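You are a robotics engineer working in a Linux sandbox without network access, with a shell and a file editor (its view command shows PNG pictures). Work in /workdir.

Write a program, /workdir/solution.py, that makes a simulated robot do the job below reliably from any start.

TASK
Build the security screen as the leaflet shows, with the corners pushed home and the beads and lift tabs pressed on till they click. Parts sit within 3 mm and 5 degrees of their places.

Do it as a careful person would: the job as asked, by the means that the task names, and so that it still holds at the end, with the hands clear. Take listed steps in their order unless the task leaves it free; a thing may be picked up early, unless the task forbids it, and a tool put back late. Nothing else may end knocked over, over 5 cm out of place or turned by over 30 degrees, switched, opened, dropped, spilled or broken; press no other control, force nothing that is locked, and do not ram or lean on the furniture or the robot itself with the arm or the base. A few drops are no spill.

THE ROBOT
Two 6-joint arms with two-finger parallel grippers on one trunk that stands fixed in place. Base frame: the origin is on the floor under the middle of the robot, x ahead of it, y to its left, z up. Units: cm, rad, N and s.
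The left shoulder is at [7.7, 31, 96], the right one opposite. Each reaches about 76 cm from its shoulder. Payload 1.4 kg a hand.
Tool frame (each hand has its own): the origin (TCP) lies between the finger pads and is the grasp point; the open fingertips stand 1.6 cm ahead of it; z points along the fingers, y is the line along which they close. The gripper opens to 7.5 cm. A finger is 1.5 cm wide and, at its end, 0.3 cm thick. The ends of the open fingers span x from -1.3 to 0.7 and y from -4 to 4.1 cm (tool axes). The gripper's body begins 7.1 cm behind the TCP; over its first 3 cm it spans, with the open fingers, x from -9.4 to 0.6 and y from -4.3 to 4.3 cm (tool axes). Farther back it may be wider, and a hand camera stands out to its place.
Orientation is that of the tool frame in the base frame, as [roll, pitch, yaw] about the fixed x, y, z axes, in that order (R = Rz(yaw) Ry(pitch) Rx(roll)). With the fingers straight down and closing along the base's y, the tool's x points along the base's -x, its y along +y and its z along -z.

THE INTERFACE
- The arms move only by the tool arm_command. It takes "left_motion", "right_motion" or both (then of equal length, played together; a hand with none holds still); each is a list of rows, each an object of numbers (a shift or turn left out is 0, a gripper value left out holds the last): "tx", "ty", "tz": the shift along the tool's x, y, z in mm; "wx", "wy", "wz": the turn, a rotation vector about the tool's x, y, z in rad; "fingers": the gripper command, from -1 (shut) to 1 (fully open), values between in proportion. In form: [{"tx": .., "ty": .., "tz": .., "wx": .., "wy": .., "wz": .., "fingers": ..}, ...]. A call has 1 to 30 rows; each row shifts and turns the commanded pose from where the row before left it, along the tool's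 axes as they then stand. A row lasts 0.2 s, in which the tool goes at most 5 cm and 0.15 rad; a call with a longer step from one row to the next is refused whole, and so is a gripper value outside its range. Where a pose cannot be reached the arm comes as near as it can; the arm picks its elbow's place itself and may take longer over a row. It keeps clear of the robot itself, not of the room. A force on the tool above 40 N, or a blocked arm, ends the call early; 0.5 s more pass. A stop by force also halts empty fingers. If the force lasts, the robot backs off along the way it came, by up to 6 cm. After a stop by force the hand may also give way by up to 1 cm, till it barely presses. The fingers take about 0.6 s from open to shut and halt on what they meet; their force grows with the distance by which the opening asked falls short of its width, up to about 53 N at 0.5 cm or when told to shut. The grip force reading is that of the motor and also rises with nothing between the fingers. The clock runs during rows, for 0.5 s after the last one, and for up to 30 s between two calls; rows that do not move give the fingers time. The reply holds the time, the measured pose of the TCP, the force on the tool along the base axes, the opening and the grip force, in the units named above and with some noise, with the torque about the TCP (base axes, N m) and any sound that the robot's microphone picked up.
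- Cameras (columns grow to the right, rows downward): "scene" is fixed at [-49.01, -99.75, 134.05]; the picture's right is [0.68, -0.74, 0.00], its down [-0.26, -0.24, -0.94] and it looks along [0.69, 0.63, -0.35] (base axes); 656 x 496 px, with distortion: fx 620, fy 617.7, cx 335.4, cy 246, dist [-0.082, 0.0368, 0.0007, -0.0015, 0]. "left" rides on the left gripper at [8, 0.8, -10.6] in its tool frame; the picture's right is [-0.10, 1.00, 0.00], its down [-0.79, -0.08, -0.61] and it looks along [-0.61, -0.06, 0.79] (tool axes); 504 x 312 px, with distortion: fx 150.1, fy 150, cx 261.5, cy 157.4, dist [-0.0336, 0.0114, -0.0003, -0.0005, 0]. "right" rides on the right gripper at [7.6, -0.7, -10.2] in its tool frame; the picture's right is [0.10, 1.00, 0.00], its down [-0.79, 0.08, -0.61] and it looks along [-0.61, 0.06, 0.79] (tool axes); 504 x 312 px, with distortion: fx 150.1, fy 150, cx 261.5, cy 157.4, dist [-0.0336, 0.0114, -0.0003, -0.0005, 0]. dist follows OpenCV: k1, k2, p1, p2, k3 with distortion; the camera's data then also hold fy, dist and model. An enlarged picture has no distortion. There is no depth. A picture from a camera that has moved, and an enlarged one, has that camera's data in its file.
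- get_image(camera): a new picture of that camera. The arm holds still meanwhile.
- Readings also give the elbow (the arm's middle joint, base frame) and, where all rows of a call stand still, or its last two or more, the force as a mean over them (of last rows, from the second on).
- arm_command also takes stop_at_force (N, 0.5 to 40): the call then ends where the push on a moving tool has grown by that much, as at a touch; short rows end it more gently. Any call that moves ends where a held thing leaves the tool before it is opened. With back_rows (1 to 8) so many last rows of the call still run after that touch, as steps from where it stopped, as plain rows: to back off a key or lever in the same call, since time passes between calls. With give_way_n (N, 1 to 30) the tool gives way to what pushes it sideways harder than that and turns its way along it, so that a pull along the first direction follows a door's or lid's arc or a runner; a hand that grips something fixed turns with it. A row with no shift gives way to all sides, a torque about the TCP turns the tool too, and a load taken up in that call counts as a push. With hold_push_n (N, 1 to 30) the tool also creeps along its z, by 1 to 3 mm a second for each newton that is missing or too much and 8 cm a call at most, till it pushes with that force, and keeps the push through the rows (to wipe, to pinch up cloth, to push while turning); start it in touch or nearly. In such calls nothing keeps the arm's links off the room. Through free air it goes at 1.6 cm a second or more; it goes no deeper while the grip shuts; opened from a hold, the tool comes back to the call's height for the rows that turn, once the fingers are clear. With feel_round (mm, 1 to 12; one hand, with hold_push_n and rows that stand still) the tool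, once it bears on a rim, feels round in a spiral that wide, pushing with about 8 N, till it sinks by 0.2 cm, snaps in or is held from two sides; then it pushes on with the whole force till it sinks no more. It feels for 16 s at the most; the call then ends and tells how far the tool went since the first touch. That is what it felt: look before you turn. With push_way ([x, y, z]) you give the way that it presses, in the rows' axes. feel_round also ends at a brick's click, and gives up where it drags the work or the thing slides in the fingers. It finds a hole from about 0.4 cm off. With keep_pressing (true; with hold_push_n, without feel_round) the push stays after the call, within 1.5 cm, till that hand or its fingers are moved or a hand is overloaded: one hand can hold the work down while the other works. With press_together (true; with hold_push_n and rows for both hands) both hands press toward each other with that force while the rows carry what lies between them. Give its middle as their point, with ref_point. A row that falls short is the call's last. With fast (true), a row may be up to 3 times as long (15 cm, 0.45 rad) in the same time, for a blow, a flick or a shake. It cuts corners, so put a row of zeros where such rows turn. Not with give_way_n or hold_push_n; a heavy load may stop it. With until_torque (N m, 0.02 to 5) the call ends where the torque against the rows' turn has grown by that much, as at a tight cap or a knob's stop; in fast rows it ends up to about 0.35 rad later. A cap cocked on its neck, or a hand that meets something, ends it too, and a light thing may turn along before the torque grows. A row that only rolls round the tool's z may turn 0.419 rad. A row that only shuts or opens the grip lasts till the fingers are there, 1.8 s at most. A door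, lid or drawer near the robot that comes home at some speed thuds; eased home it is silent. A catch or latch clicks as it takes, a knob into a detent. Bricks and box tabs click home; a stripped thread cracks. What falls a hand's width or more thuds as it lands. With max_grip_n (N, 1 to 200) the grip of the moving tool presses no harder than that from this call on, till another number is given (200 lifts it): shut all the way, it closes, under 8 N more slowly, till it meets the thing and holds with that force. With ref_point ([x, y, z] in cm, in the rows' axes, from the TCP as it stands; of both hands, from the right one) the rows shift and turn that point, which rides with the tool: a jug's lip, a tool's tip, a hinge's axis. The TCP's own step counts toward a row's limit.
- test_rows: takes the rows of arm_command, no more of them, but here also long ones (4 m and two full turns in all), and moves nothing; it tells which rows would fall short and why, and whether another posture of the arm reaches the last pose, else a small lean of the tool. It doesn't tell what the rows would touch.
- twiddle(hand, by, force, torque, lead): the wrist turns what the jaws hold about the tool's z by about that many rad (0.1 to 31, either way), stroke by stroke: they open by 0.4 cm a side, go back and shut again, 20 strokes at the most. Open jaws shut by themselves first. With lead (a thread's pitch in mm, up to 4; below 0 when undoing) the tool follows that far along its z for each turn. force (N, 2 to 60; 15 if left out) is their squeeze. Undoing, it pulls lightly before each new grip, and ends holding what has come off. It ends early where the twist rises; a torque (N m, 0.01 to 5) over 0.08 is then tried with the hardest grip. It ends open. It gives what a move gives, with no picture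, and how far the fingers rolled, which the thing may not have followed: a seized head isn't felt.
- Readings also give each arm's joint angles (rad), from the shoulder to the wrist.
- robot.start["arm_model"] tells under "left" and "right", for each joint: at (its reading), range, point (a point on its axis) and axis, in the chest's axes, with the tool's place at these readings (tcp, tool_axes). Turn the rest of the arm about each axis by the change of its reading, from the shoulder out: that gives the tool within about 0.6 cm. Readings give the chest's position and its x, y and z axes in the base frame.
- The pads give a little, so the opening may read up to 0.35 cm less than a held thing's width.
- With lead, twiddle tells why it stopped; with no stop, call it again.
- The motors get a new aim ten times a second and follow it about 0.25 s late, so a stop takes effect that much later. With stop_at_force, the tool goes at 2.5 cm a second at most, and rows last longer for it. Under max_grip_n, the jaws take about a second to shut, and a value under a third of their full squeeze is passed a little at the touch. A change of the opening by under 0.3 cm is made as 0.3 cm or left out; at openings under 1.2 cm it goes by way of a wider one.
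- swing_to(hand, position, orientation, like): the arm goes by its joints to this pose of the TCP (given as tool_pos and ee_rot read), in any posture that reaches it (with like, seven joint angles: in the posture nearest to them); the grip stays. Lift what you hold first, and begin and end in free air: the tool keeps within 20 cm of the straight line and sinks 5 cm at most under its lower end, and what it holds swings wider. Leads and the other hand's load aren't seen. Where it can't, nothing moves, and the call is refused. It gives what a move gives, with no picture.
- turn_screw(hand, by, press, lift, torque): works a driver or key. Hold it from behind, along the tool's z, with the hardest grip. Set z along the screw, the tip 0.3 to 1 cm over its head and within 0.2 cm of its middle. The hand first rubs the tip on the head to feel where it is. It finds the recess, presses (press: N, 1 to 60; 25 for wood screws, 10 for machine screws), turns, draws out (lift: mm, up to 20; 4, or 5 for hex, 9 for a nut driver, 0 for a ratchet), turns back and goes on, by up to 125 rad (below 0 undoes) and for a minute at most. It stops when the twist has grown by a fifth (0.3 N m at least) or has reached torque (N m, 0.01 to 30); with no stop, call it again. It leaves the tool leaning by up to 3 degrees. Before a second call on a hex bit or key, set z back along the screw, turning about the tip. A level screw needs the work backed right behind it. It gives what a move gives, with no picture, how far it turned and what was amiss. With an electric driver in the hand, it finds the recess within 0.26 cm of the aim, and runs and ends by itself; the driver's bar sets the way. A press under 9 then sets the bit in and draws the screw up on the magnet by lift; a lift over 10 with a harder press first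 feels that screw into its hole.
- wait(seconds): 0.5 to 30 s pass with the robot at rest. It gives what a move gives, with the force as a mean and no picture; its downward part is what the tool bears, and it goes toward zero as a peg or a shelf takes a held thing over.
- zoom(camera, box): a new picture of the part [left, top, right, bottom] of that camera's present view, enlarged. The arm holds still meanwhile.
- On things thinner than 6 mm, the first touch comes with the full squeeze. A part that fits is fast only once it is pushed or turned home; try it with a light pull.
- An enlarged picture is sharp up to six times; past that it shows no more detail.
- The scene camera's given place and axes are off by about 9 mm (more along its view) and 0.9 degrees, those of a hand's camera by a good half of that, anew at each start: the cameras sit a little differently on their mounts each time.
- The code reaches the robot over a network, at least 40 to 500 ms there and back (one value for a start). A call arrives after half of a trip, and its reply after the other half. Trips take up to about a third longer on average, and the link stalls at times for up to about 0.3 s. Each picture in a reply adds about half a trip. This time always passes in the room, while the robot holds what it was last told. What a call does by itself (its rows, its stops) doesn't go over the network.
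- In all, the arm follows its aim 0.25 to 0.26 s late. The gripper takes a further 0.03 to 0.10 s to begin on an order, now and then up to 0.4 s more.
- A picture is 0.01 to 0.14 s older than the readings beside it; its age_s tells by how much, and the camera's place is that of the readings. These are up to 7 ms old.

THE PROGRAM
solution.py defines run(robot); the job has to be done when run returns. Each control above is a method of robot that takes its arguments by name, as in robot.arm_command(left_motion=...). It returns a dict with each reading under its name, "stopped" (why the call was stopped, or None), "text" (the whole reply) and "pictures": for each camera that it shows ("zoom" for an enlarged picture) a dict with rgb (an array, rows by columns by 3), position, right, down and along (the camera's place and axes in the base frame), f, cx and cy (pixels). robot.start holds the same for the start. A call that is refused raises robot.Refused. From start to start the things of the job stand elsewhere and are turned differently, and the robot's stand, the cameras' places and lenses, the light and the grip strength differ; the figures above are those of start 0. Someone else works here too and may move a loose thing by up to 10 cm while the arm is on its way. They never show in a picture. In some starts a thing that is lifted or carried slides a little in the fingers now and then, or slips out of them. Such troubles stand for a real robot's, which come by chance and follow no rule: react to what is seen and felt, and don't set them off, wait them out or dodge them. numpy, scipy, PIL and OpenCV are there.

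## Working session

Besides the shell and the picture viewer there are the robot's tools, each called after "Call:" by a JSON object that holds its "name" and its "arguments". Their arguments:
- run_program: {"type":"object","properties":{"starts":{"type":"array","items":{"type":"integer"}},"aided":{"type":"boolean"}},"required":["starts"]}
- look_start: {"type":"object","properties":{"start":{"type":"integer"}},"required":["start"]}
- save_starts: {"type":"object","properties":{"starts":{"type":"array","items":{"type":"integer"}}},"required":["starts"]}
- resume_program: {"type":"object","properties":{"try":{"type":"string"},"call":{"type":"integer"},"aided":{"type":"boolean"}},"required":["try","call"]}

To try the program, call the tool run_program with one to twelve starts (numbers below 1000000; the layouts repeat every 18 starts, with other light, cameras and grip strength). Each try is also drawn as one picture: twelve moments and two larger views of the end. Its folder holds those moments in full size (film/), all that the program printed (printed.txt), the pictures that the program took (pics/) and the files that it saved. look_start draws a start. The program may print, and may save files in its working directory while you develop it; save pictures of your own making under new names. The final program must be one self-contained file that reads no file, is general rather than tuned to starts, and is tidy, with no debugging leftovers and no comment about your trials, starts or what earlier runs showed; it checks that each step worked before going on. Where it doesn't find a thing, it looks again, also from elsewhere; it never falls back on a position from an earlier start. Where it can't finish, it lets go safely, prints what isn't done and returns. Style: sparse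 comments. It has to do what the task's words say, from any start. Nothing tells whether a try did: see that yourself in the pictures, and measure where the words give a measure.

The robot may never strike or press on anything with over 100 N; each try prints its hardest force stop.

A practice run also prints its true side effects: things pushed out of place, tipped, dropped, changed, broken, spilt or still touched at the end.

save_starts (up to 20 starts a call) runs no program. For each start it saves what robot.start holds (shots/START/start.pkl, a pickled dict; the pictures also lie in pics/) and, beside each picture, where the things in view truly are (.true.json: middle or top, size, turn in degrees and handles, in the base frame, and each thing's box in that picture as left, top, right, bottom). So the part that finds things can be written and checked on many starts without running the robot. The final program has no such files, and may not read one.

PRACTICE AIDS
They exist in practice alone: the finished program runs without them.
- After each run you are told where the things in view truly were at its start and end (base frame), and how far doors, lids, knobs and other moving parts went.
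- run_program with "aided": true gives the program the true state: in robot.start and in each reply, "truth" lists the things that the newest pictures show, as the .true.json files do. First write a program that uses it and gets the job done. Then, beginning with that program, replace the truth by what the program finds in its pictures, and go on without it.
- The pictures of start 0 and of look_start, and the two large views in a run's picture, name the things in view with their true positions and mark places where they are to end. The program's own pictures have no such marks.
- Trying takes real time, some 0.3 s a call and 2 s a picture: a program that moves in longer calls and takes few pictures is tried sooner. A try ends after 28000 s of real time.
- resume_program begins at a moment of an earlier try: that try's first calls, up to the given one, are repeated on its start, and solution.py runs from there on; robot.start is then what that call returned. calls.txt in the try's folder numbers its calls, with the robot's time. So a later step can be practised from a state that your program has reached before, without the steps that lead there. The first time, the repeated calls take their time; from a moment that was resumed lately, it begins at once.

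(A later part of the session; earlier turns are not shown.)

```bash
cd /workdir && cat src/k_build.py
```

```text
# ---------------------------------------------------------------- the screen

# For each seat, in the leaflet's order: the part, its pose in the screen's axes (x along the studded rail,
# y towards the top rail), and the seat that it hangs on.
Seat = namedtuple("Seat", "part place anchor")
WIDE, TALL = LONG / 2 + SHOULDER, SHORT / 2 + SHOULDER
SEATS = {
    "bottom rail": Seat("studded rail", flat(0, -TALL, 0), None),
    "bottom left corner": Seat("corner", flat(-WIDE, -TALL, 0), "bottom rail"),
    "bottom right corner": Seat("corner", flat(WIDE, -TALL, PI / 2), "bottom rail"),
    "left rail": Seat("short rail", flat(-WIDE, 0, -PI / 2), "bottom left corner"),
    "right rail": Seat("short rail", flat(WIDE, 0, PI / 2), "bottom right corner"),
    "top rail": Seat("top rail", flat(0, TALL, PI), "right rail"),
    "top left corner": Seat("corner", flat(-WIDE, TALL, -PI / 2), "top rail"),
    "top right corner": Seat("corner", flat(WIDE, TALL, PI), "top rail"),
    "mesh": Seat("mesh", flat(0, 0, 0, LEDGE), "left rail"),
    "left bead": Seat("short bead", flat(1.6 - WIDE, 0, -PI / 2, 0.45), "left rail"),
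    "right bead": Seat("short bead", flat(WIDE - 1.6, 0, PI / 2, 0.45), "right rail"),
    "bottom bead": Seat("brown bead", flat(0, 1.6 - TALL, 0, 0.45), "bottom rail"),
    "top bead": Seat("black bead", flat(0, TALL - 1.6, PI, 0.45), "top rail"),
    "left tab": Seat("tab", flat(-STUD, -TALL, 0, HEIGHT), "bottom rail"),
    "right tab": Seat("tab", flat(STUD, -TALL, 0, HEIGHT), "bottom rail"),
}
SIDES = [seat for seat in SEATS if "rail" in seat]
CORNERS = [seat for seat in SEATS if "corner" in seat]
JOINTS = [(corner, rail) for corner in CORNERS for rail in SIDES if rail.split()[0] in corner]
OPPOSITE = dict(zip(SIDES, SIDES[::-1]))
RUN_UP = TANG + 0.8
TRIM = np.array([1.8, 1.8, 0.6, 0.09, 0.09, 0.05])


def joint_axes(corner, rail):
    """In the screen's axes: the origin at the tang's root, x along the tang."""
    start = SEATS[corner].place[:2, 3]
    way = unit(SEATS[rail].place[:2, 3] - start)
    return flat(*(start + SHOULDER * way), np.arctan2(way[1], way[0]), HEIGHT / 2)


def joints_across(rail):
    """The joints between a rail's two corners and the rails that run across it."""
    return [(corner, other) for corner, other in JOINTS if other != rail and (corner, rail) in JOINTS]


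class Builder(Finder):
    def __init__(self, world):
        super().__init__(world)
        self.parts = {}

    @property
    def site(self):
        x, y = self.bench[:2, 3]
        return flat(max(x + 1.5, 40), y + 29, -PI / 2, TOP)

    @property
    def reserved(self):
        return apply(self.site, grid((-17, 18), (-11, 14)))

    def screen(self, seat="bottom rail"):
        """The screen's axes, as the part in that seat has them."""
        return self.parts[seat].T @ inv(SEATS[seat].place) if seat else self.site

    def seat_of(self, seat):
        return self.screen(SEATS[seat].anchor) @ SEATS[seat].place

    def play(self, corner, rail):
        """The gap at a joint, how far the tube's mouth lies to the side of the tang's axis, and the angle."""
        axes = joint_axes(corner, rail)
        mouth = inv(self.screen(corner) @ axes) @ self.screen(rail) @ axes
        return np.array([*mouth[:2, 3], yaw_of(mouth)])

    def engaged(self, joint):
        return set(joint) <= set(self.parts) and (abs(self.play(*joint)) < (TANG - 0.4, 0.5, 0.2)).all()

    def skew(self):
        """How far the top corners are from lying square above the bottom ones."""
        a, b, c, d = (self.parts[seat].T[:3, 3] for seat in CORNERS)
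        return (c + d - a - b) @ unit(b + d - a - c) / 2

    def unsettle(self, shift, turn):
        """Allows for the frame's parts having slid, as far as their joints let them."""
        plays = {joint: self.play(*joint) for joint in JOINTS if self.engaged(joint)}
        self.world.loosen([b for b in self.parts.values() if b.parent is None], shift, turn)
        for joint, (gap, _, angle) in plays.items():
            self.world.tie([self.parts[seat] for seat in joint], lambda: self.play(*joint),
                           (max(gap, 0), 0, 0.7 * angle), (1.5 * shift, 0.04, 0.025))

    def outline(self, seats):
        return np.vstack([around(self.parts[seat].middle, 3.5) for seat in seats])

    def view_frame(self, shift=0.2):
        """Measures all that is built, from above."""
        hand, corners = self.world.left, [seat for seat in CORNERS if seat in self.parts]
        self.vantage(hand, np.vstack([part.points for part in self.parts.values()]))
        self.unsettle(shift, shift / 12)
        self.inspect(hand, list(self.parts.values()), *[self.outline([seat]) for seat in corners])

    def spare(self, seat, near):
        loose = [b for b in self.world.named(SEATS[seat].part) if b not in self.parts.values()]
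        return min(loose, key=lambda b: cKDTree(near[:, :2]).query(b.middle[:2])[0]
                   + 3 * cKDTree(self.reserved[:, :2]).query(b.middle[:2])[0])

    def lay_rail(self, seat):
        if seat in self.parts:
            return
        rail = self.world.named(SEATS[seat].part)[0]
        screen = self.site if seat == "bottom rail" else self.screen() @ pose(RUN_UP * Y_AXIS)
        goal = screen @ SEATS[seat].place
        area = self.footprint(rail, goal)
        if seat == "top rail":
            area = np.vstack([area, apply(self.screen(), grid((-10, 11), (-7, 12)))[:, :2]])
        self.clear(area, [rail, *self.parts.values()])
        hand, goal = self.take(rail, [goal], hands=[self.world.left])
        self.put(hand, goal)
        self.parts[seat] = rail

    def fit_corner(self, seat):
        joint = seat, SEATS[seat].anchor
        way = joint_axes(*joint)[:3, 0]
        free_tang = X_AXIS if SEATS[seat].place[:3, 1] @ way > 0.5 else Y_AXIS
        self.join(seat, joint[1], way, joint, lambda corner: corner_grips(corner, free_tang), 0.13)

    def fit_side(self, seat):
        places = -SEATS[seat].place[1, 0] * np.array([2, 0, 4])
        self.join(seat, "bottom rail", -Y_AXIS, (SEATS[seat].anchor, seat),
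                  lambda rail: [g for rank, x in enumerate(places) for g in rail_grips(rail, x, 0.3 * rank)], 0.6)

    def join(self, seat, onto, way, joint, grips_on, within):
        """Makes one joint; once the part is joined at its other end too, square_up sees to it."""

        def grips(part):
            """Those with the camera over the joint are better."""
            return [Grip(g.rel, g.width, g.cost - (SEATS[seat].place @ g.rel)[:3, 0] @ way) for g in grips_on(part)]

        for _ in range(4):
            if seat not in self.parts:
                self.line_up(seat, onto, way, grips)
            elif self.engaged(joint) and (self.play(*joint)[0] < within or all(self.engaged(j) for j in JOINTS if seat in j)):
                return
            else:
                self.seize(self.parts[seat], grips(self.parts[seat]))
            self.slide_on(seat, [onto], way, [joint])
        raise Failed("the %s does not go home" % seat)

    def fit_top(self):
        """Swings the side rails until their mouths are as far apart as the tangs, and slides the top on."""
        hand, joints = self.world.left, joints_across("top rail")
        if all(self.engaged(joint) for joint in joints):
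            return
        for _ in range(4):
            self.view_frame()
            if (max(self.play(corner, "top rail")[0] for corner, _ in joints) > 0.25
                    or not all(self.engaged(joint) for joint in JOINTS if joint not in joints)):
                raise Failed("a joint has come open")
            spread = self.play(*joints[1])[1] - self.play(*joints[0])[1] - 0.05
            if abs(spread) < 0.17 or any(self.engaged(joint) for joint in joints):
                break
            turns = {"left rail": -spread / (SHORT - 1), "right rail": spread / (SHORT - 1)}
            seat = min(turns, key=lambda s: abs(yaw_of(inv(self.screen()) @ self.screen(s)) + turns[s]))
            rail, mouth = self.parts[seat], SEATS[seat].place[1, 0]
            self.seize(rail, rail_grips(rail, 4.5 * mouth))
            pivot = pose(-mouth * (SHORT / 2 - 1) * X_AXIS)
            hand.settle(rail.T @ pivot @ flat(0, 0, turns[seat].clip(-0.03, 0.03)) @ inv(rail.rel @ pivot), 0.04, 4)
            self.release(hand)
        self.push_in("top rail")
        if not all(self.engaged(joint) for joint in joints):
            raise Failed("the top does not go on")

    def seize(self, part, grips):
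        """Grips a part of the frame where it lies."""
        grip = self.best_way(part, self.world.left, grips, [part.T], list(self.parts.values()))[1]
        if not grip:
            raise Failed("the %s can't be gripped where it lies" % part.name)
        self.pick(self.world.left, part, grip, 0)

    def push_in(self, seat):
        """Pushes a rail, with its two corners, squarely towards the opposite one until that gives way too."""
        hand, rail, joints = self.world.left, self.parts[seat], joints_across(seat)
        way, bead = SEATS[seat].place[:3, 1], self.parts.get(seat.replace("rail", "bead"))
        rail.riders = [self.parts[corner] for corner, _ in joints]
        rail.riders += [self.parts[s] for s in list(SEATS)[9:] if s in self.parts and SEATS[s].anchor == seat]
        self.seize(rail, grips_at(rail, (0, 0.58, 0), Y_AXIS, TUBE + 1.15, 0.65) if bead
                   else grips_at(rail, (0, 0, 0), Y_AXIS, TUBE, 0.65 if "mesh" in self.parts else 0.45))
        plays = np.array([self.play(*joint) for joint in joints])
        if plays[:, 0].min() > TANG + 0.1 and abs(plays[:, 1].mean()) > 0.2:
            # Dragged along the table, the rail would leave a corner behind.
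            goal = shifted(hand.T, plays[:, 1].mean() * np.cross(UP, rail.T[:3, 1]))
            for T in (raised(hand.T, 0.7), raised(goal, 0.7), goal):
                hand.line(T, 0.4)
            hand.settle(goal, 0.08, 3)
        self.vantage(self.world.right, self.outline(CORNERS))
        beyond = max(self.play(*joint)[0] for joint in joints_across(OPPOSITE[seat]))
        beyond += 0.15 + abs(self.skew()) * all(self.engaged(joint) for joint in joints)
        self.slide_on(seat, [other for _, other in joints], way, joints, beyond)

    def square_up(self):
        for _ in range(7):
            self.view_frame()
            if not all(self.engaged(joint) for joint in JOINTS):
                raise Failed("a joint has come open")
            gaps = {seat: max(self.play(*joint)[0] for joint in joints_across(seat)) for seat in SIDES}
            if max(gaps.values()) < 0.1 and abs(self.skew()) < 0.13:
                return
            homeward = (inv(self.screen()) @ self.site)[:3, 3].clip(-2, 2)
            self.push_in(max(SIDES, key=lambda s: max(gaps[s], 0.7 * gaps[OPPOSITE[s]], 0.08)
                             + 0.01 * SEATS[s].place[:3, 1] @ homeward))
        raise Failed("the frame does not close")

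    def line_up(self, seat, onto, way, grips_on):
        """Sets a part down a run-up short of its seat, and grips it anew so that it lies flat."""
        hand = self.world.left

        def at(gap):
            return self.screen(onto) @ shifted(SEATS[seat].place, -gap * way)

        area = np.vstack([apply(at(gap), SHAPES[SEATS[seat].part].dots) for gap in (0, RUN_UP)])
        part = self.spare(seat, area)
        self.clear(area, [part, *self.parts.values()])
        self.take(part, [at(RUN_UP)], hands=[hand], grips=self.usable(hand, grips_on(part), at(0), [part]))
        self.unsettle(0.15, 0.015)
        self.bring(hand, at(RUN_UP), others=[self.parts[SEATS[seat].anchor]])
        self.lower(hand, at(RUN_UP))
        self.release(hand)
        self.parts[seat] = part
        self.seize(part, grips_on(part))

    def slide_on(self, seat, onto, way, joints, beyond=0.0):
        """Slides the held part home along the table, watching how the loose parts ahead of it give way."""
        world, hand, part = self.world, self.world.left, self.parts[seat]
        watched = [self.parts[s] for s in joints[0]] if len(joints) == 1 else [part]
        trim, start = between(hand.reading_for(hand.T), hand.command), hand.T
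        gaps, moved, waits, wiggle = np.array([self.play(*joint)[0] for joint in joints]), 0.0, 0, 0
        allowed, extra = gaps.max() + 1.5, beyond
        for step in range(30):
            self.unsettle(0.05 + 0.35 * abs(moved) * (gaps.min() < TANG + 0.5), 0.008)
            world.loosen(part.group, 0.04, 0.004)
            if len(joints) > 1:
                world.look(world.right, self.outline(CORNERS), self.outline(CORNERS[1::2]), wide=step == 0)
            spots = np.vstack([around((self.screen(joint[0]) @ joint_axes(*joint))[:3, 3], 6) for joint in joints])
            self.inspect(hand, watched, spots, wide=step == 0)
            plays = np.array([self.play(*joint) for joint in joints])
            last_gaps, gaps, (gap, offset) = gaps, plays[:, 0], plays[:, :2].mean(0)
            beyond -= moved * (last_gaps.max() < 0.15)
            if gaps.max() < (0.1 if last_gaps.max() < 0.15 and step else 0.035) and beyond <= 0:
                break
            screen = nudged(self.screen(onto[0]), between(self.screen(onto[0]), self.screen(onto[-1])) / 2)
            ahead = screen[:3, :3] @ way
            if between(start, hand.T)[:3] @ ahead + gaps.max() > allowed + extra * (gaps.max() < TANG - 0.4):
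                break
            side = np.cross(UP, ahead)
            miss = between(hand.T, screen @ SEATS[seat].place @ inv(part.rel))
            free = np.clip(gap - 0.7, 0, 1)
            miss[:3] = miss[2] * UP + (free * offset + (1 - free) * (len(joints) == 1) * miss[:3] @ side) * side
            stride = 0.3 if gap > TANG - 0.5 else np.clip(gap + 0.08 + beyond / 2, 0.15, 0.6)
            if gaps.min() > TANG + 0.45 or gaps.min() > TANG - 0.15 and abs(offset) > 0.25:
                stride = gaps.min() - TANG - 0.25
            elif gaps.min() > TANG and abs(offset) > 0.07 and waits < 4:
                stride, waits = 0, waits + 1
            stuck = moved > 0.08 and gap < TANG + 0.2 and ((last_gaps - gaps < 0.4 * moved) & (gaps > 0.1)).any()
            wiggle = (-np.sign(wiggle) or 1) * stuck * (len(joints) == 1 or gap > 1)
            last, aim = hand.T, nudged(hand.T, miss + np.r_[stride * ahead + 0.08 * wiggle * side, np.zeros(3)])
            aim = nudged(aim, np.r_[np.zeros(3), 0.012 * wiggle * (len(joints) == 1) * UP])
            hand.ramp(nudged(hand.reading_for(aim), trim), 0.25)
            lag = between(hand.T, aim)
            lag[2] = max(lag[2], -0.04 * (hand.push[2] + 1.5))
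            trim = np.clip(trim + 0.6 * lag, -TRIM, TRIM)
            moved = between(last, hand.T)[:3] @ ahead
        hand.line(hand.T)
        self.unsettle(0.2, 0.015)
        self.release(hand, others=[b for b in watched if b is not part])
```

```bash
cd /workdir && cat src/l_mesh.py src/m_trim.py src/n_job.py
```

```text
# ---------------------------------------------------------------- the mesh

MESH_LONG, MESH_WIDE, MESH_THICK = 11.85, 8.35, 0.2
SLOPES = np.arange(15, 56, 3) * DEG
FLIPS = [pose((0, 0, 0.1), rot(PI * axis)) @ pose((0, 0, -0.1)) for axis in np.vstack([np.zeros(3), np.eye(3)])]
BITE, CRADLE = 2.2, 5.0
WIGGLES = np.vstack([np.eye(3), -np.eye(3)]) * (0.18, 0.18, 0.012)


def sloping(screen, slope, short=0.0, height=0.0):
    """The mesh with its left edge over its seat and its right edge raised."""
    return screen @ pose((short - MESH_LONG, 0, LEDGE + height), rot((0, -slope, 0))) @ pose((MESH_LONG, 0, 0))


def at_edge(y, side, slant, pitch=0.0, width=MESH_THICK):
    """The tool's pose, in the mesh's axes, when the mesh's right edge lies across the lower pad."""
    inward = np.array([-np.cos(slant), np.sin(slant), 0])
    R = rot((0, -pitch, 0)) @ np.c_[np.cross(side * UP, inward), side * UP, inward]
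    return pose((MESH_LONG, y, 0), R) @ pose((0, side * width / 2, BITE - TIP))


def backed(T, distance):
    return T @ pose((0, 0, -distance))


class MeshLayer(Builder):
    def lowering(self, mesh, y, side, slant, slope):
        """Poses in which the open hand lets the mesh's edge down to just above the rail, and its slope then."""
        hand, screen = self.world.right, self.screen("left rail")
        first = np.array([slope - 0.1, slant, 0.1])
        for pitch, turned in itertools.product(np.arange(22, 45, 4) * DEG, np.minimum(slant, np.array([25, 12, 0]) * DEG)):
            low = np.arcsin((1.75 + BITE * np.sin(pitch)) / (2 * MESH_LONG))
            path = [sloping(screen, a, 0.4) @ at_edge(y, side, b, c, CRADLE)
                    for a, b, c in np.linspace(first, (low, turned, pitch - low), 14)]
            if self.clearance(hand, path + [shifted(path[-1], 4 * screen[:3, 0])], CRADLE, [mesh], partner=False).min() > 0.25:
                return path, low
        return None

    def landings(self, mesh, rel):
        """The slopes at which the right hand, at rel on the mesh, can set its far edge down, and their costs."""
        hand = self.world.right
        poses = np.array([sloping(self.screen(), slope, 0.5, height) @ rel for slope in SLOPES for height in (0, 6)])
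        free = self.clearance(hand, poses, CRADLE, [mesh], partner=False).reshape(-1, 2).min(1) > 1
        room = hand.joints(poses)[1].reshape(-1, 2).min(1)
        return list(zip(5 * SLOPES[free] + 0.3 / room[free], SLOPES[free]))

    def first_workable(self, mesh, plans):
        for _, hold, slope in sorted(plans)[:80]:
            if self.lowering(mesh, *hold, slope):
                return hold, slope
        raise Failed("no grip brings the mesh into the frame")

    def take_mesh(self, mesh):
        world, hand, plans = self.world, self.world.right, []
        outward = unit((mesh.middle - hand.chain.base) * [1, 1, 0])
        world.place(mesh, min((mesh.T @ flip for flip in FLIPS), key=lambda T: T[2, 1] + T[:3, 0] @ outward))
        for hold in itertools.product((-6.8, -4, -1), (-1, 1), np.arange(0, 81, 8) * DEG):
            rel, T = at_edge(*hold), mesh.T @ at_edge(*hold)
            poses = [backed(T, 5), T, raised(T, 6.5)]
            if ((mesh.shape.gap(apply(rel, HAND_BALLS[:, :3])) - HAND_BALLS[:, 3]).min() > 0.8
                    and self.clearance(hand, poses, 3.0, [mesh], partner=False).min() > 1):
                own = hold[2] - 0.1 * hold[0] + 0.1 / hand.joints(poses)[1].min()
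                plans += [(own + cost, hold, slope) for cost, slope in self.landings(mesh, rel)]
        hold, slope = self.first_workable(mesh, plans)
        self.travel(hand, backed(mesh.T @ at_edge(*hold), 5), 3.0)
        world.doubt([mesh], 0.25, 0.02, lying=False)
        self.inspect(hand, [mesh], around((mesh.T @ at_edge(*hold))[:3, 3], 5))
        T = mesh.T @ at_edge(*hold)
        hand.line(backed(T, 4))
        hand.line(T, 1.0)
        if hand.settle(T, 0.08, 4) > 0.4:
            raise Failed("the fingers met something at the mesh")
        self.close_on(hand, mesh, MESH_THICK)
        hand.ramp(raised(hand.command, 6.5), 0.6)
        return hold, slope

    def aim_edge(self, mesh, short, height):
        """The tool's pose that has the sagging mesh's far edge that short of and above its seat."""
        hand = self.world.right
        ends = apply(mesh.T, [(-MESH_LONG, y, 0) for y in (-MESH_WIDE, MESH_WIDE)])
        grip = pose(hand.T[:3, 3])
        axis = unit(ends[np.argmin(ends[:, 2])] - grip[:3, 3])
        twist = -axis * mesh.T[2, 1] / np.cross(axis, mesh.T[:3, 1])[2]
        turns = np.array([grip @ pose(rotation=rot(share * twist)) @ inv(grip) for share in (1, 0.7, 0.35, 0)])
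        level = turns[0] @ mesh.T
        x, y, z = apply(level, (-MESH_LONG, 0, 0))
        edge = flat(x, y, np.arctan2(-level[0, 1], level[1, 1]), z)
        poses = self.screen("left rail") @ pose((short - MESH_LONG, 0, LEDGE + height)) @ inv(edge) @ turns @ hand.T
        free = self.clearance(hand, poses, CRADLE, [mesh], partner=False)
        return poses[np.argmax(np.minimum(hand.joints(poses)[1], 0.08) + (free > 0.5))]

    def lay_mesh(self):
        """Sets the far edge on the flanges, lets the near edge down on one finger, and draws that finger out."""
        world, hand, helper = self.world, self.world.right, self.world.left
        if "mesh" in self.parts:
            return
        mesh = world.named("mesh")[0]
        hold, slope = self.take_mesh(mesh)
        self.travel(hand, sloping(self.screen("left rail"), slope, 0.6, 6) @ inv(mesh.rel))
        self.vantage(helper, np.vstack([self.outline(CORNERS[::2]), raised(mesh.T, -3)[:3, 3] + around(0, 12)]),
                     face=unit(UP - self.screen()[:3, 0]))
        world.doubt([mesh], 0.3, 0.1, lying=False)
        self.watch_mesh(mesh)
        for short, height, within in ((0.8, 3, 0.3), (0.7, 1.8, 0.1), (0.6, 0.7, 0.15), (0.4, 0.1, 0.3)):
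            T = self.aim_edge(mesh, short, height)
            hand.glide(T, 0.5)
            hand.settle(T, within, 3, apply(mesh.rel, (-MESH_LONG, 0, 0)))
            self.watch_mesh(mesh)
        slope = self.first_workable(mesh, [(abs(s - np.arcsin(mesh.T[2, 0])), hold, s) for s in SLOPES])[1]
        path, low = self.lowering(mesh, *hold, slope)
        slip = between(sloping(self.screen("left rail"), slope, 0.4) @ at_edge(*hold), hand.T)
        for width in (1.5, 3, CRADLE):
            hand.send([hand.command], width)
        hand.held, self.parts["mesh"] = None, mesh
        world.place(mesh, sloping(self.screen("left rail"), low, 0.4))
        hand.follow([nudged(T, slip * share) for T, share in zip(path, np.linspace(0.9, 0, len(path)))], 0.8)
        world.doubt([mesh], 0.5, 0.04, lying=False)
        for _ in range(3):
            self.watch_mesh(mesh)
            miss = self.mesh_miss(mesh).diagonal().clip(-1, 1)
            if abs(miss).max() < 0.08:
                break
            hand.settle(shifted(hand.T, self.screen()[:3, :2] @ miss), 0.05, 3)
            world.doubt([mesh], norm(miss), norm(miss) / 20)
        self.touch(helper, apply(mesh.T, (1.5 - MESH_LONG, 0, MESH_THICK + 0.6)), [mesh])
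        helper.bear_down(2.5, 1.8)
        hand.ramp(shifted(hand.command, 4 * self.screen()[:3, 0]), 0.3)
        world.place(mesh, resting(mesh, mesh.T, TOP + LEDGE))
        world.doubt([mesh], 0.3, 0.04, lying=False)
        helper.line(raised(helper.T))
        hand.line(raised(hand.T, 4))
        self.park(hand)

    def mesh_miss(self, mesh):
        """How far the middles of the mesh's left and right edge are from their seats, in the screen's axes."""
        return np.array([(x, 0) - apply(inv(self.screen(rail)) @ mesh.T, (x, 0, 0))[:2]
                         for x, rail in ((-MESH_LONG, "left rail"), (MESH_LONG, "right rail"))])

    def watch_mesh(self, mesh):
        self.world.doubt([mesh], 0.08, 0.015, lying=False)
        self.unsettle(0.04, 0.004)
        self.inspect(self.world.left, [mesh], np.vstack([mesh.points, self.outline(CORNERS)]))

    def overhang(self, mesh):
        """The shift and turn that take the mesh off the rails on which the camera sees it lie."""
        eye, rows, wanted = self.world.left.camera[:3, 3], list(0.05 * np.diag([1, 1, 30])), [0, 0, 0]
        corners = eye + (mesh.points - eye) * ((TOP + HEIGHT + MESH_THICK - eye[2]) / (mesh.points[:, 2:] - eye[2]))
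        for rail in (self.parts[seat] for seat in SIDES):
            for corner, overlap in zip(corners, TUBE / 2 - apply(inv(rail.T), corners)[:, 1]):
                if overlap > 0.04:
                    rows.append([*rail.T[:2, 1], np.cross(corner - mesh.middle, rail.T[:3, 1])[2]])
                    wanted.append(overlap + 0.15)
        return np.linalg.lstsq(np.array(rows), np.array(wanted), rcond=None)[0]

    def seat_mesh(self):
        """Feels whether the mesh lies down on the flanges, and draws it along with the fingertips until it does."""
        world, hand, mesh = self.world, self.world.left, self.parts["mesh"]
        for _ in range(6):
            self.vantage(hand, np.vstack([mesh.points, self.outline(CORNERS)]))
            self.watch_mesh(mesh)
            move = self.overhang(mesh)
            self.touch(hand, np.r_[mesh.middle[:2], TOP + HEIGHT + 0.4], [mesh], 6.0)
            start = hand.T
            for x, y, turn in [np.zeros(3), move, *(move + WIGGLES)]:
                aim = nudged(start, np.array([x, y, 0, 0, 0, turn]))
                for _ in range(3 * bool(x or y or turn)):
                    hand.glide(raised(aim, hand.T[2, 3] - aim[2, 3]), 0.2)
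                hand.bear_down(2.0, 2.0)
                if apply(hand.T, (0, 0, TIP))[2] < TOP + LEDGE + MESH_THICK + 0.27:
                    hand.line(raised(hand.T))
                    world.place(mesh, self.seat_of("mesh"))
                    world.doubt([mesh], 0.1, 0.005)
                    return
            hand.line(raised(hand.T))
            world.place(mesh, nudged(mesh.T, np.r_[move[:2], 0, 0, 0, move[2]]))
            world.doubt([mesh], 0.4, 0.04, lying=False)
        raise Failed("the mesh does not drop into the frame")

    def touch(self, hand, point, ignore, width=0.3):
        """Brings the fingertips down to just above a point; gives the pose in which they rest on it."""
        headings = yaw_of(self.screen()) + np.arange(4) * PI / 2
        poses = np.array([tips_at(point, facing(heading, tilt), point[2] - TOP) for heading in headings for tilt in TILTS[2:8]])
        free = np.minimum(*[self.clearance(hand, raised(poses, z), width, ignore) for z in (0, 2.5)])
        cost = 0.12 / hand.joints(poses)[1].clip(0.01) + 30 * (1 + poses[:, 2, 2]) - 0.2 * poses[:, :3, 0] @ hand.T[:3, 0]
        if free.max() < 0.05:
            raise Failed("the fingertips don't reach the place to press")
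        T = poses[np.argmin(np.where(free >= 0.05, cost, np.inf))]
        self.travel(hand, raised(T, 2.5), width, alone=True)
        self.world.look(hand)
        hand.line(raised(T, 0.4), 0.8)
        hand.settle(raised(T, 0.15), 0.08, 3)
        return T


# ---------------------------------------------------------------- beads and tabs

class Fitter(MeshLayer):
    def set_down(self, hand, seat, turn, heights, inset=0.0):
        """Lowers the held part to those heights over its seat, looking before each."""
        part = hand.held
        for height in heights:
            T = raised(self.seat_of(seat) @ flat(0, inset, turn), height) @ inv(part.rel)
            hand.glide(T, 0.5)
            if hand.settle(T, 0.05, 4) > 0.3:
                raise Failed("the %s met something on its way down" % seat)
            self.world.doubt([part], 0.03, 0.003, lying=False)
            self.unsettle(0.03, 0.002)
            self.inspect(hand, [part], around(part.middle, 4), wide="bead" in seat)

    def lay_bead(self, seat):
        hand, goal = self.world.left, self.seat_of(seat)
        bead = self.spare(seat, goal[None, :3, 3])
        grips = [g for place in (0, -2, 2) for g in grips_at(bead, (place, 0, 0), Y_AXIS, 1.1, 0.62, 0.1 * place ** 2)]
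        _, goal = self.take(bead, [raised(goal, 0.6) @ flat(0, 0, turn) for turn in (0, PI)], grips, [hand])
        self.bring(hand, goal, 2.8)
        self.set_down(hand, seat, PI * (goal[:3, 0] @ self.seat_of(seat)[:3, 0] < 0), (1.25, 1.15, 0.5), 0.05)
        self.release(hand, TOP + LEDGE + MESH_THICK, 0.6)
        self.parts[seat] = bead

    def press_on(self, seat, places):
        """Presses on top of a part, at one place after the other, until it clicks."""
        hand, part = self.world.left, self.parts[seat]
        clicks = hand.clicks
        self.park(self.world.right)
        for place in places:
            T = self.touch(hand, apply(part.T, (place, 0, part.shape.points[:, 2].max())), list(self.parts.values()))
            trim = between(hand.reading_for(hand.T), hand.command) * [1, 1, 0, 1, 1, 1]
            for force in (2, 6, 10, 14, 18, 22, 26):
                hand.press(nudged(T, trim), -force * UP)
                trim += 0.5 * between(hand.T, T) * [1, 1, 0, 1, 1, 1]
                if hand.clicks > clicks:
                    break
            hand.press(hand.T, -0.5 * UP)
            hand.line(raised(T, 3))
            if hand.clicks > clicks:
                return
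        raise Failed("the %s did not click" % seat)

    def stand_up(self, tab):
        """Turns a tab that lies on its side far enough for it to fall on its foot."""
        axis = unit(np.cross(tab.T[:3, 2], UP))
        base = nudged(tab.T, np.r_[0, 0, 0, 62 * DEG * axis])
        base[2, 3] += TOP + 0.03 - apply(base, tab.shape.points)[:, 2].min()
        grips = [g for z in (0.6, 0.8) for height in (0.2, 0.4) for g in grips_at(tab, (0, 0, z), X_AXIS, 2.8, height, height)]
        poses, cost = self.free_places(tab, base)
        onward = self.effort(self.world.left, tab_grips(), [resting(tab, T) for T in poses]).min(1).clip(max=8)
        choices = []
        for hand in self.world.hands:
            now = self.usable(hand, self.fitting(tab, grips), tab.T, [tab])
            if now:
                total = cost + onward + (self.effort(hand, now, poses) + self.effort(hand, now, tab.T)).min(1)
                choices += [(total[i], i, hand, now) for i in np.argsort(total)[:40] if total[i] < np.inf]
        for _, i, hand, now in sorted(choices, key=lambda choice: choice[0]):
            grip = self.best_way(tab, hand, now, [poses[i]])[1]
            if grip:
                self.pick(hand, tab, grip)
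                return self.put(hand, poses[i])
        turning = [g for g in grips if -0.45 < (base @ g.rel)[2, 0] * -1 < 0.68]
        self.relay(tab, [(hand, turning) for hand in self.world.hands])

    def lay_tab(self, seat):
        hand, goal = self.world.left, self.seat_of(seat)
        tab = self.spare(seat, goal[None, :3, 3])
        for _ in range(3):
            if tab.T[2, 2] < 0.9:
                self.stand_up(tab)
        _, goal = self.take(tab, [goal @ flat(0, 0, turn) for turn in (0, PI)], tab_grips(), [hand])
        self.bring(hand, goal, 2.8)
        self.set_down(hand, seat, PI * (goal[:3, 0] @ self.seat_of(seat)[:3, 0] < 0), (0.9, 0.7, 0.25))
        self.release(hand, TOP + HEIGHT, 0.6)
        self.parts[seat] = tab


def tab_grips():
    tab = Body("tab", pose(TOP * UP))
    return grips_at(tab, (0, 0, 0), X_AXIS, 2.8, 0.5) + grips_at(tab, (0, 0, 0), Y_AXIS, 1.6, 0.5)


# ---------------------------------------------------------------- the job

class Job(Fitter):
    def empty(self, hand):
        """Gets rid of what the hand holds without dropping it, and lifts the hand clear."""
        world, body = self.world, hand.held
        if body:
            if hand.width < hand.grip_width - 0.5:
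                hand.held = None
                for member in set(body.group) & set(world.bodies):
                    world.forget(member)
            else:
                if body.points[:, 2].min() > TOP + 0.3:
                    self.set_aside(hand)
                hand.set_width(hand.width + 1.2)
                world.let_go(hand)
        if hand.T[2, 3] < TOP + 5:
            hand.line(raised(hand.T), 1.0)

    def set_aside(self, hand):
        """Lowers the held body on to a free place until it is felt to rest."""
        body = hand.held
        if hand.T[2, 3] < TOP + 5:
            hand.line(raised(hand.T), 1.0)
        poses, cost = self.free_places(body, resting(body, body.T))
        tools = poses[np.argsort(cost)] @ inv(body.rel)
        fine = np.minimum(*[self.clearance(hand, raised(tools, z), OPEN, partner=False) for z in (0.3, 5)]) > CLEAR
        if not fine.any():
            raise Failed("there is no place for the %s" % body.name)
        self.travel(hand, raised(tools[fine][0], 5))
        for height in np.arange(2.5, -1.1, -0.4):
            hand.line(raised(tools[fine][0], height), 0.8)
            if hand.push[2] < -3:
                break

    def review(self):
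        """Tells from where the parts lie which seats are taken."""
        self.parts = {}
        for seat, (name, _, anchor) in SEATS.items():
            for body in self.world.named(name):
                if seat not in self.parts and body not in self.parts.values() and anchor in [None, *self.parts]:
                    self.parts[seat], body.riders = body, []
                    if not self.seated(seat):
                        del self.parts[seat]

    def seated(self, seat):
        """Whether a part is in its seat, or lined up in front of it."""
        part, anchor = self.parts[seat], SEATS[seat].anchor
        for joint in {(seat, anchor), (anchor, seat)} & set(JOINTS):
            return self.engaged(joint) or (abs(self.play(*joint) - (RUN_UP, 0, 0)) < (1.2, 0.8, 0.15)).all()
        turns = FLIPS if seat == "mesh" else [flat(0, 0, turn) for turn in (0, PI * (seat not in SIDES))]
        misses = np.array([between(self.seat_of(seat), part.T @ turn) for turn in turns]).reshape(-1, 2, 3)
        return (norm(misses) < (8 if seat == "bottom rail" else 5.5 if seat == "top rail" else 1.5, 0.3)).all(1).any()

    def recover(self):
        for hand in self.world.hands:
            self.empty(hand)
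        self.find_missing()
        self.review()
        if self.parts:
            self.view_frame(0.5)
            self.review()
```

```bash
cd /workdir && cat harness.py exp/trace.py exp/steps.py exp/e9.py sv.py; cat /tmp/c2.py /tmp/both.sh
```

```text
# ---- practice harness (not part of the final program)
import pickle, os, glob, time, sys, traceback
np.set_printoptions(precision=2, suppress=True, linewidth=170)
LOG = open('log.txt', 'a') if not globals().get('OFFLINE') else sys.stdout
def log(*a):
    print('[%d %.0f]' % (Rec.n, Rec.t), *a, file=LOG, flush=True)
class Rec:
    n = 0; t = 0
    def __init__(s, robot):
        s.robot, s.start, s.Refused = robot, robot.start, robot.Refused
        s.file = open('rec.pkl', 'wb'); s.put('start', {}, robot.start)
    def put(s, name, k, r):
        r = dict(r); r['pictures'] = {c: dict(p, rgb=cv2.imencode('.png', p['rgb'], [cv2.IMWRITE_PNG_COMPRESSION, 1])[1]) for c, p in r.get('pictures', {}).items()}
        pickle.dump((name, k, r), s.file); s.file.flush()
    def __getattr__(s, name):
        if name.startswith('__'): raise AttributeError(name)
        def call(**k):
            Rec.n += 1
            r = getattr(s.robot, name)(**k); s.put(name, k, r); s.last = r
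            Rec.t = r.get('time_s', Rec.t)
            extra = [l for l in r['text'].split('\n') if l.strip() and not l.startswith(('left_', 'right_', 'time_s', 'chest', 'pictures', 'stops so')) and 'joints allow' not in l]
            if (r['stopped'] or extra) and name != 'zoom': log('  reply:', r['stopped'], extra)
            return r
        return call
class _P(pickle.Pickler):
    def persistent_id(s, o):
        if isinstance(o, Rec): return ('robot', None)
        if isinstance(o, type) and o.__name__ in globals() and globals()[o.__name__] is o and o.__module__ == Rec.__module__: return ('class', o.__name__)
        if isinstance(o, Shape):
            for k, v in SHAPES.items():
                if v is o: return ('shape', k)
class _U(pickle.Unpickler):
    def persistent_load(s, i):
        return s.robot if i[0] == 'robot' else globals()[i[1]] if i[0] == 'class' else SHAPES[i[1]]
def checkpoint(name, obj, robot):
    os.makedirs('ck', exist_ok=True)
    with open('ck/%04d_%s.pkl' % (Rec.n, name), 'wb') as f: _P(f).dump((Rec.n, robot.start, obj))
def load_checkpoint(path, robot):
    u = _U(open(glob.glob(path)[0], 'rb')); u.robot = robot
    Rec.n, robot.start, obj = u.load()
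    return obj
def overlay(pic, cam, bodies, screens=(), scale=2, col=(0, 0, 255)):
    im = cv2.resize(np.clip(pic.rgb[..., ::-1], 0, 255).astype(np.uint8), None, fx=scale, fy=scale, interpolation=cv2.INTER_CUBIC)
    bodies = [b for b in bodies if len(b.shape.edges)]
    if not bodies: return im
    own, local, owner, _ = segments(pic, cam, bodies, 6)
    px = pic.pixels(local); k = (local[..., 2] > 2).all(1) & pic.shows(px, -5).all(1); px, local = px[k], local[k]
    d, _ = trace(cam, pic.rays(px).reshape(-1, 3), bodies + list(screens), -0.01)
    k = (d.reshape(-1, 2) > local[..., 2]).all(1)
    for a, b in ((px[k] + 0.5) * scale - 0.5) * 16:
        cv2.line(im, tuple(map(int, a)), tuple(map(int, b)), col, 1, cv2.LINE_AA, 4)
    return im
def snap(world, hand, tag=''):
    os.makedirs('ov', exist_ok=True)
    for i, p in enumerate(world.pictures):
        cv2.imwrite('ov/%04d_%s_%d.jpg' % (Rec.n, tag, i), overlay(p, hand.camera, world.bodies, world.screens(hand)))
def truth_bodies(things):
    B = []; nl = 0
    for t in things:
        x, y, _ = t['centre']; T = flat(x, y, t['yaw'] * DEG, 74); n = t['name']
        if 'rail' in n: B.append(Body({'stu': 'studded rail', 'pla': 'top rail', 'sho': 'short rail'}[n[:3]], T @ flat(0, -0.6, 0)))
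        elif 'corner' in n: B.append(Body('corner', T @ flat(-1.7, -1.7, 0)))
        elif 'short' in n: B.append(Body('short bead', T))
        elif 'long' in n: B.append(Body(['brown bead', 'black bead'][nl], T)); nl += 1
        elif 'tab' in n: B.append(Body('tab', T @ pose((0, 1, 0.8), rot((PI / 2, 0, 0)))))
        elif 'stand' in n: B.append(Body('stand', T @ flat(0, 0, PI / 2)))
        elif 'mesh' in n: B.append(Body('mesh', flat(x, y, t['yaw'] * DEG, 82.95) @ pose((0, 0.1, 0), rot((PI / 2, 0, 0)))))
    return B
def all_truth(reply):
    th = {}
    def walk(o):
        if isinstance(o, dict) and 'centre' in o: th[(o['name'], tuple(o['centre']))] = o
        elif isinstance(o, dict): [walk(v) for v in o.values()]
        elif isinstance(o, list): [walk(v) for v in o]
    walk(reply.get('truth', []))
    return list(th.values())
def tell_truth(robot, *bodies):
    th = all_truth(robot.last)
    for b in bodies:
        if th:
            t = min(th, key=lambda t: norm(np.array(t['centre']) - b.middle))
            log('   truth', t['name'], t['centre'], t['yaw'], t['tilt'], '| mine', b.middle, round(yaw_of(b.T) / DEG, 1), round(np.arccos(min(1, b.T[2, 2])) / DEG, 1))

import functools
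def _fmt(a):
    if isinstance(a, Body): return '<%s %s>' % (a.name, a.middle[:2].round(1))
    if isinstance(a, Hand): return a.side
    if isinstance(a, Grip): return 'grip(w%.1f c%.1f at %s tilt %.0f)' % (a.width, a.cost, a.rel[:3, 3].round(1), np.arcsin(-a.rel[2, 0]) / DEG)
    if isinstance(a, np.ndarray): return 'T(%s yaw %.0f)' % (a[:3, 3].round(1), yaw_of(a) / DEG) if a.shape == (4, 4) else str(a) if a.size < 7 else '..'
    if isinstance(a, (list, tuple)): return '[%s]' % ','.join(map(_fmt, a)) if len(a) < 4 else '[..%d]' % len(a)
    if isinstance(a, float): return '%.2f' % a
    return str(a)
def traced(cls, *names):
    for n in names:
        def wrap_(f, n=n):
            @functools.wraps(f)
            def g(self, *a, **k):
                log(n, *map(_fmt, a)); return f(self, *a, **k)
            return g
        if hasattr(cls, n): setattr(cls, n, wrap_(getattr(cls, n)))
def after(cls, n):
    def deco(h):
        f = getattr(cls, n)
        def g(self, *a, **k):
            r = f(self, *a, **k); h(self, r, *a, **k); return r
        setattr(cls, n, g)
    return deco
D6 = np.array([1, 1, 1, 57.3, 57.3, 57.3])
traced(Job, 'vantage', 'touch', 'push_in', 'pick', 'put', 'relay', 'slide_on', 'uncover', 'rake', 'recover', 'stand_up')
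_fit = World.fit
def fit(self, hand, pictures, *a, **k):
    before = {b: b.T for b in self.bodies}; T = hand.T
    r = _fit(self, hand, pictures, *a, **k)
    if not a and not k:
        log('   fit', hand.side, between(T, hand.T) * D6, *['%s %s' % (b.name, between(t, b.T) * D6) for b, t in before.items() if norm(between(t, b.T) * [1, 1, 1, 6, 6, 6]) > 0.1])
        if not globals().get('OFFLINE'): snap(self, hand, hand.side[0])
    return r
World.fit = fit
@after(World, 'agreement')
def _(self, r, hand, pictures, bodies, *a, **k):
    if sys._getframe(2).f_code.co_name == 'inspect': log('   agree', bodies[0].name, '%.2f %.0f' % r[:2])
@after(Hand, 'settle')
def _(self, r, T, *a, **k): log('   settle', between(T, self.T) * D6, 'push', self.push)
@after(Hand, 'press')
def _(self, r, T, force, *a, **k):
    L = sys._getframe(2).f_locals
    log('   press %.1f' % norm(force), 'off', between(L.get('home', T), self.T) * D6, 'push', self.push, 'w %.2f' % self.width)
@after(Hand, 'ramp')
def _(self, r, *a, **k):
    F = sys._getframe(2)
    if F.f_code.co_name == 'slide_on':
        L = F.f_locals
        log('   slide plays', (L['plays'] * [1, 1, 57.3]).ravel(), 'moved %.2f wig %d stride %.2f' % (L['moved'], L['wiggle'], L['stride']), 'err', between(L['aim'], self.T) * D6, 'push', self.push)
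def report(b):
    for j in JOINTS:
        if j[0] in b.parts and j[1] in b.parts: log('   joint', j, b.play(*j) * [1, 1, 57.3])
    tell_truth(b.world.robot, *b.parts.values())
@after(Builder, 'view_frame')
def _(self, r, *a): log('   view gaps', np.array([self.play(*j)[0] for j in JOINTS if set(j) <= set(self.parts)]), 'skew %.2f' % self.skew() if len(self.parts) > 7 else '', [self.play(*j)[1].round(2) for j in joints_across('top rail') if set(j) <= set(self.parts)])
@after(Hand, 'bear_down')
def _(self, r, *a): log('   bear', apply(self.T, (0, 0, TIP)), 'push', self.push)
@after(MeshLayer, 'overhang')
def _(self, r, *a): log('   overhang', r * [1, 1, 57.3])
@after(MeshLayer, 'first_workable')
def _(self, r, mesh, plans): log('   mesh plan', np.array(r[0]) * [1, 1, 57.3], 'slope', r[1] / DEG, 'low', self.lowering(mesh, *r[0], r[1])[1] * 23.7)
@after(MeshLayer, 'watch_mesh')
def _(self, r, mesh): log('   mesh miss', self.mesh_miss(mesh).ravel(), 'edge z', apply(mesh.T, [(-11.85, -8.35, 0), (-11.85, 8.35, 0), (11.85, 0, 0)])[:, 2]); tell_truth(self.world.robot, mesh)

KIT = {"studded rail": 1, "top rail": 1, "short rail": 2, "corner": 4, "short bead": 2, "black bead": 1, "brown bead": 1, "tab": 2, "mesh": 1, "stand": 1}
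def find_missing(b):
    w = b.world
    for attempt in range(2):
        if all(len(w.named(n)) >= c for n, c in KIT.items()): return
        if attempt: [b.park(h) for h in w.hands]
        truth = truth_bodies([t for t in all_truth(w.robot.get_image(camera='scene'))])
        for t in sorted(truth, key=lambda t: -min([norm(t.middle - o.middle) for o in w.named(t.name)] + [99])):
            if len(w.named(t.name)) < KIT[t.name] and min([norm(t.middle - o.middle) for o in w.named(t.name)] + [99]) > 2:
                log('REFOUND', _fmt(t)); w.doubt([w.add(t)], 0.3, 0.03)
    if not all(len(w.named(n)) >= c for n, c in KIT.items()): raise Failed('missing')
if not hasattr(Job, 'find_missing'): Job.find_missing = find_missing

def steps(b):
    return [(b.lay_rail, 'bottom rail'), (b.fit_corner, 'bottom left corner'), (b.fit_corner, 'bottom right corner'), (b.fit_side, 'left rail'), (b.fit_side, 'right rail'),
            (b.lay_rail, 'top rail'), (b.fit_corner, 'top left corner'), (b.fit_corner, 'top right corner'), (b.fit_top,), (b.square_up,), (b.lay_mesh,), (b.seat_mesh,), (b.square_up,),
            *[x for s in ('left', 'right', 'bottom', 'top') for x in ((b.lay_bead, s + ' bead'), (b.press_on, s + ' bead', (0, -6, 6)))],
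            *[x for s in ('left', 'right') for x in ((b.lay_tab, s + ' tab'), (b.press_on, s + ' tab', (0,)))], (b.square_up,)]

def go(b, robot, first=0, last=99):
    fails = 0; i = first
    while i < min(last, len(steps(b))):
        f, *a = steps(b)[i]
        log('=== STEP', i, f.__name__, a, 'cpu %.0f' % time.process_time())
        try:
            f(*a); i += 1; report(b); checkpoint('s%d' % i, b, robot)
        except Failed as e:
            log('FAILED', e); print('FAILED', i, e); fails += 1
            if 'click' in str(e): i += 1; continue
            if fails > 6 or i in (10, 11): checkpoint('fail', b, robot); return
            try: b.recover()
            except Failed as e: log('RECOVER FAILED', e); b.recover()
            log('seats', list(b.parts))
            if i < 10: i = 0

def run(robot):
    raw = robot; robot = Rec(robot)
    w = World(robot); p = Planner(w)
    things = {t['name'] + str(t['centre']): t for t in all_truth(robot.start)}
    for h in w.hands: w.calibrate_camera(h)
    w.bodies.append(Body('unseen', np.eye(4), Shape(box((20, 99), (-80, 80), (70, 91.5), False))))
    data = dict(start=robot.start, error=[h.error for h in w.hands], cov=w.cov, views=[])
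    for h in w.hands: p.park(h)
    for h in w.hands:
        for x, y, z, head, tilt in [(30,30,96,0,0),(38,45,96,0.9,0.1),(52,40,99,0.5,0.55),(47,30,96.5,0,0.25),(45,32,96,-1.5,0.1),(48,12,99,-0.2,0.5),(38,8,96,-0.9,0.1),(30,15,96,-0.3,-0.05)]:
            try: p.travel(h, pose((x, y * h.out, z), facing(head * h.out, tilt)))
            except Failed as e: print(e); continue
            wide = raw.zoom(camera=h.side, box=[0, 0, 504, 312])
            things.update({t['name'] + str(t['centre']): t for t in all_truth(wide)})
            tiles = [raw.zoom(camera=h.side, box=[126 * i, 78 * j, 126 * i + 126, 78 * j + 78])['pictures']['zoom'] for j in range(3) for i in range(4)]
            enc = lambda q: dict(q, rgb=cv2.imencode('.png', q['rgb'], [cv2.IMWRITE_PNG_COMPRESSION, 1])[1])
            data['views'].append(dict(side=h.side, reading={k: v for k, v in robot.last.items() if k != 'pictures'}, wide=enc(wide['pictures']['zoom']), tiles=[enc(t) for t in tiles], truth=all_truth(wide)))
        p.park(h)
    things.update({t['name'] + str(t['centre']): t for t in all_truth(raw.get_image(camera='scene'))})
    data['things'] = list(things.values())
    pickle.dump(data, open('survey.pkl', 'wb'))
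"""Offline stand-in for the survey: serves zooms from recorded mosaics."""
exec(open('/workdir/dev.py').read())
class Recorded:
    Refused=RuntimeError
    def __init__(s,n):
        s.d=pickle.load(open(glob.glob(f'/workdir/runs/*_start{n}/survey.pkl')[0],'rb')); s.start=s.d['start']; s.count=0
    def world(s):
        w=World(s); w.cov=s.d['cov'].copy()
        for h,e in zip(w.hands,s.d['error']): h.error=e.copy(); h.update()
        return w
    def goto(s,w,i):
        v=s.v=s.d['views'][i]
        for h in w.hands: h.take_reading(v['reading'])
        s.wide=dict(v['wide'],rgb=cv2.imdecode(v['wide']['rgb'],1)); s.mosaic=None
        return getattr(w,v['side'])
    def zoom(s,camera,box):
        s.count+=1; W=s.wide
        if box[2]-box[0]>500: return dict(pictures=dict(zoom=W))
        def warp(p,f,cx,cy,size,dst=None):
            k=f/p['f']; M=np.array([[k,0,cx-k*p['cx']],[0,k,cy-k*p['cy']]])
            src=p['rgb'] if k>0.8 else cv2.GaussianBlur(p['rgb'],(0,0),0.5/k)
            return cv2.warpAffine(src,M,size,dst,cv2.INTER_CUBIC,cv2.BORDER_REPLICATE if dst is None else cv2.BORDER_TRANSPARENT)
        if s.mosaic is None:
            m=dict(f=4*W['f'],cx=4*W['cx']+1.5,cy=4*W['cy']+1.5); m['rgb']=warp(W,m['f'],m['cx'],m['cy'],(2016,1248))
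            for t in s.v['tiles']:
                t=dict(t,rgb=cv2.imdecode(t['rgb'],1)); ref=warp(W,t['f'],t['cx'],t['cy'],t['rgb'].shape[1::-1]); soft=cv2.GaussianBlur(t['rgb'],(0,0),3)
                qs=[1,10,30,50,70,90,99]; t['rgb']=np.dstack([np.interp(np.arange(256),np.r_[0,np.percentile(soft[::4,::4,c],qs)+np.arange(7)*1e-3,256],np.r_[0,np.percentile(ref[::4,::4,c],qs),255])[t['rgb'][...,c]] for c in range(3)]).astype(np.uint8)
                warp(t,m['f'],m['cx'],m['cy'],(2016,1248),m['rgb'])
            s.mosaic=m
        k=504/(box[2]-box[0]); p=dict(W,f=W['f']*k,cx=(W['cx']+0.5-box[0])*k-0.5,cy=(W['cy']+0.5-box[1])*k-0.5)
        p['rgb']=warp(s.mosaic,p['f'],p['cx'],p['cy'],(504,312))
        return dict(pictures=dict(zoom=p))
exec(open('/workdir/sv.py').read())
src=open('/workdir/src/j_find.py').read()
exec(src.replace("        if not (best.score >","        hook(locals())\n        if not (best.score >"))
V='-v' in sys.argv; ALL='-a' in sys.argv; rows=[]
def err(b,truth):
    c=[(cdist(t.points,b.points).min(1).max(),t) for t in truth if t.name==b.name]
    return min(c,key=lambda c:c[0])[0] if c else -1
def right(b):
    c=[t for t in truth if t.name.replace('studded','top')==(b.name or 'top rail').replace('studded','top')]
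    if not c: return '?'
    t=min(c,key=lambda t:norm(t.middle-b.middle)); sh=b.shape.points
    if norm(t.middle-b.middle)>5: return 'FALSE'
    A,B=apply(t.T,sh),apply(b.T,sh); a=wrap(2*(yaw_of(t.T)-yaw_of(b.T)))/2
    if abs(a)<0.2: B=B@rot(a*UP).T
    return ('ok' if b.name in (t.name,None) else 'NAME') if cdist(A-A.mean(0),B-B.mean(0)).min(1).max()<0.4 else 'WRONG'
def hook(L):
    b=L['body']; ok=right(b); t=L['best']
    if V or ok not in ('ok','?') and t.score>0.5 and t.filled>0.7: print('   view',i,b.name,b.middle[:2],ok,'n',len(L['trials']),'score %.2f fill %.2f merit %.1f rival %.1f'%(t.score,t.filled,t.merit,L['rival']),'studs %.2f'%L['studs'] if 'studs' in L else '')
    rows.append((n,i,L.get('studs'),[(t.body.name,right(t.body),*t[:3],*t[5:]) for t in L['trials']]))
    cv2.imwrite('/tmp/id/%d_%d_%s_%s.jpg'%(n,i,b.name,ok),overlay(L['picture'],L['hand'].camera,[x for x in w.bodies if x not in L['before'][0]],scale=1))
os.makedirs('/tmp/id',exist_ok=True)
for n in [int(a) for a in sys.argv[1:] if a[0]!='-']:
    r=Recorded(n); w=r.world(); f=Finder(w); truth=truth_bodies(truth_things(n%18)); t0=time.time(); done=None
    for k,i in enumerate([*range(8,16),*range(8)]):
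        h=r.goto(w,i); f.scan(h)
        if not f.missing() and done is None: done=k
    e=np.array([err(b,truth) for b in w.bodies])
    print(n,'missing',f.missing(),'done',done,'pics',r.count,'t %.0f'%(time.time()-t0),'err %.1f'%np.median(e),[(b.name,round(x,1)) for b,x in zip(w.bodies,e) if x>np.median(e)+0.7],[(*b.middle[:2].round(1).tolist(),round(yaw_of(b.T)/DEG)) for b in w.named('fence')+w.named('leaflet')])
    if ALL:
        s=w.saved()
        for i in range(16):
            h=r.goto(w,i); w.restore(s); w.bodies=w.named('fence','stand','mesh','leaflet'); f.scan(h)
        pickle.dump(rows,open('/tmp/id/rows%d.pkl'%n,'wb')); rows=[]
(python3 /tmp/c2.py $1 18 19 20 21 22 23 > /tmp/o1 2>&1 &  python3 /tmp/c2.py $1 24 25 26 27 28 29 > /tmp/o2 2>&1; wait); cat /tmp/o1 /tmp/o2
```

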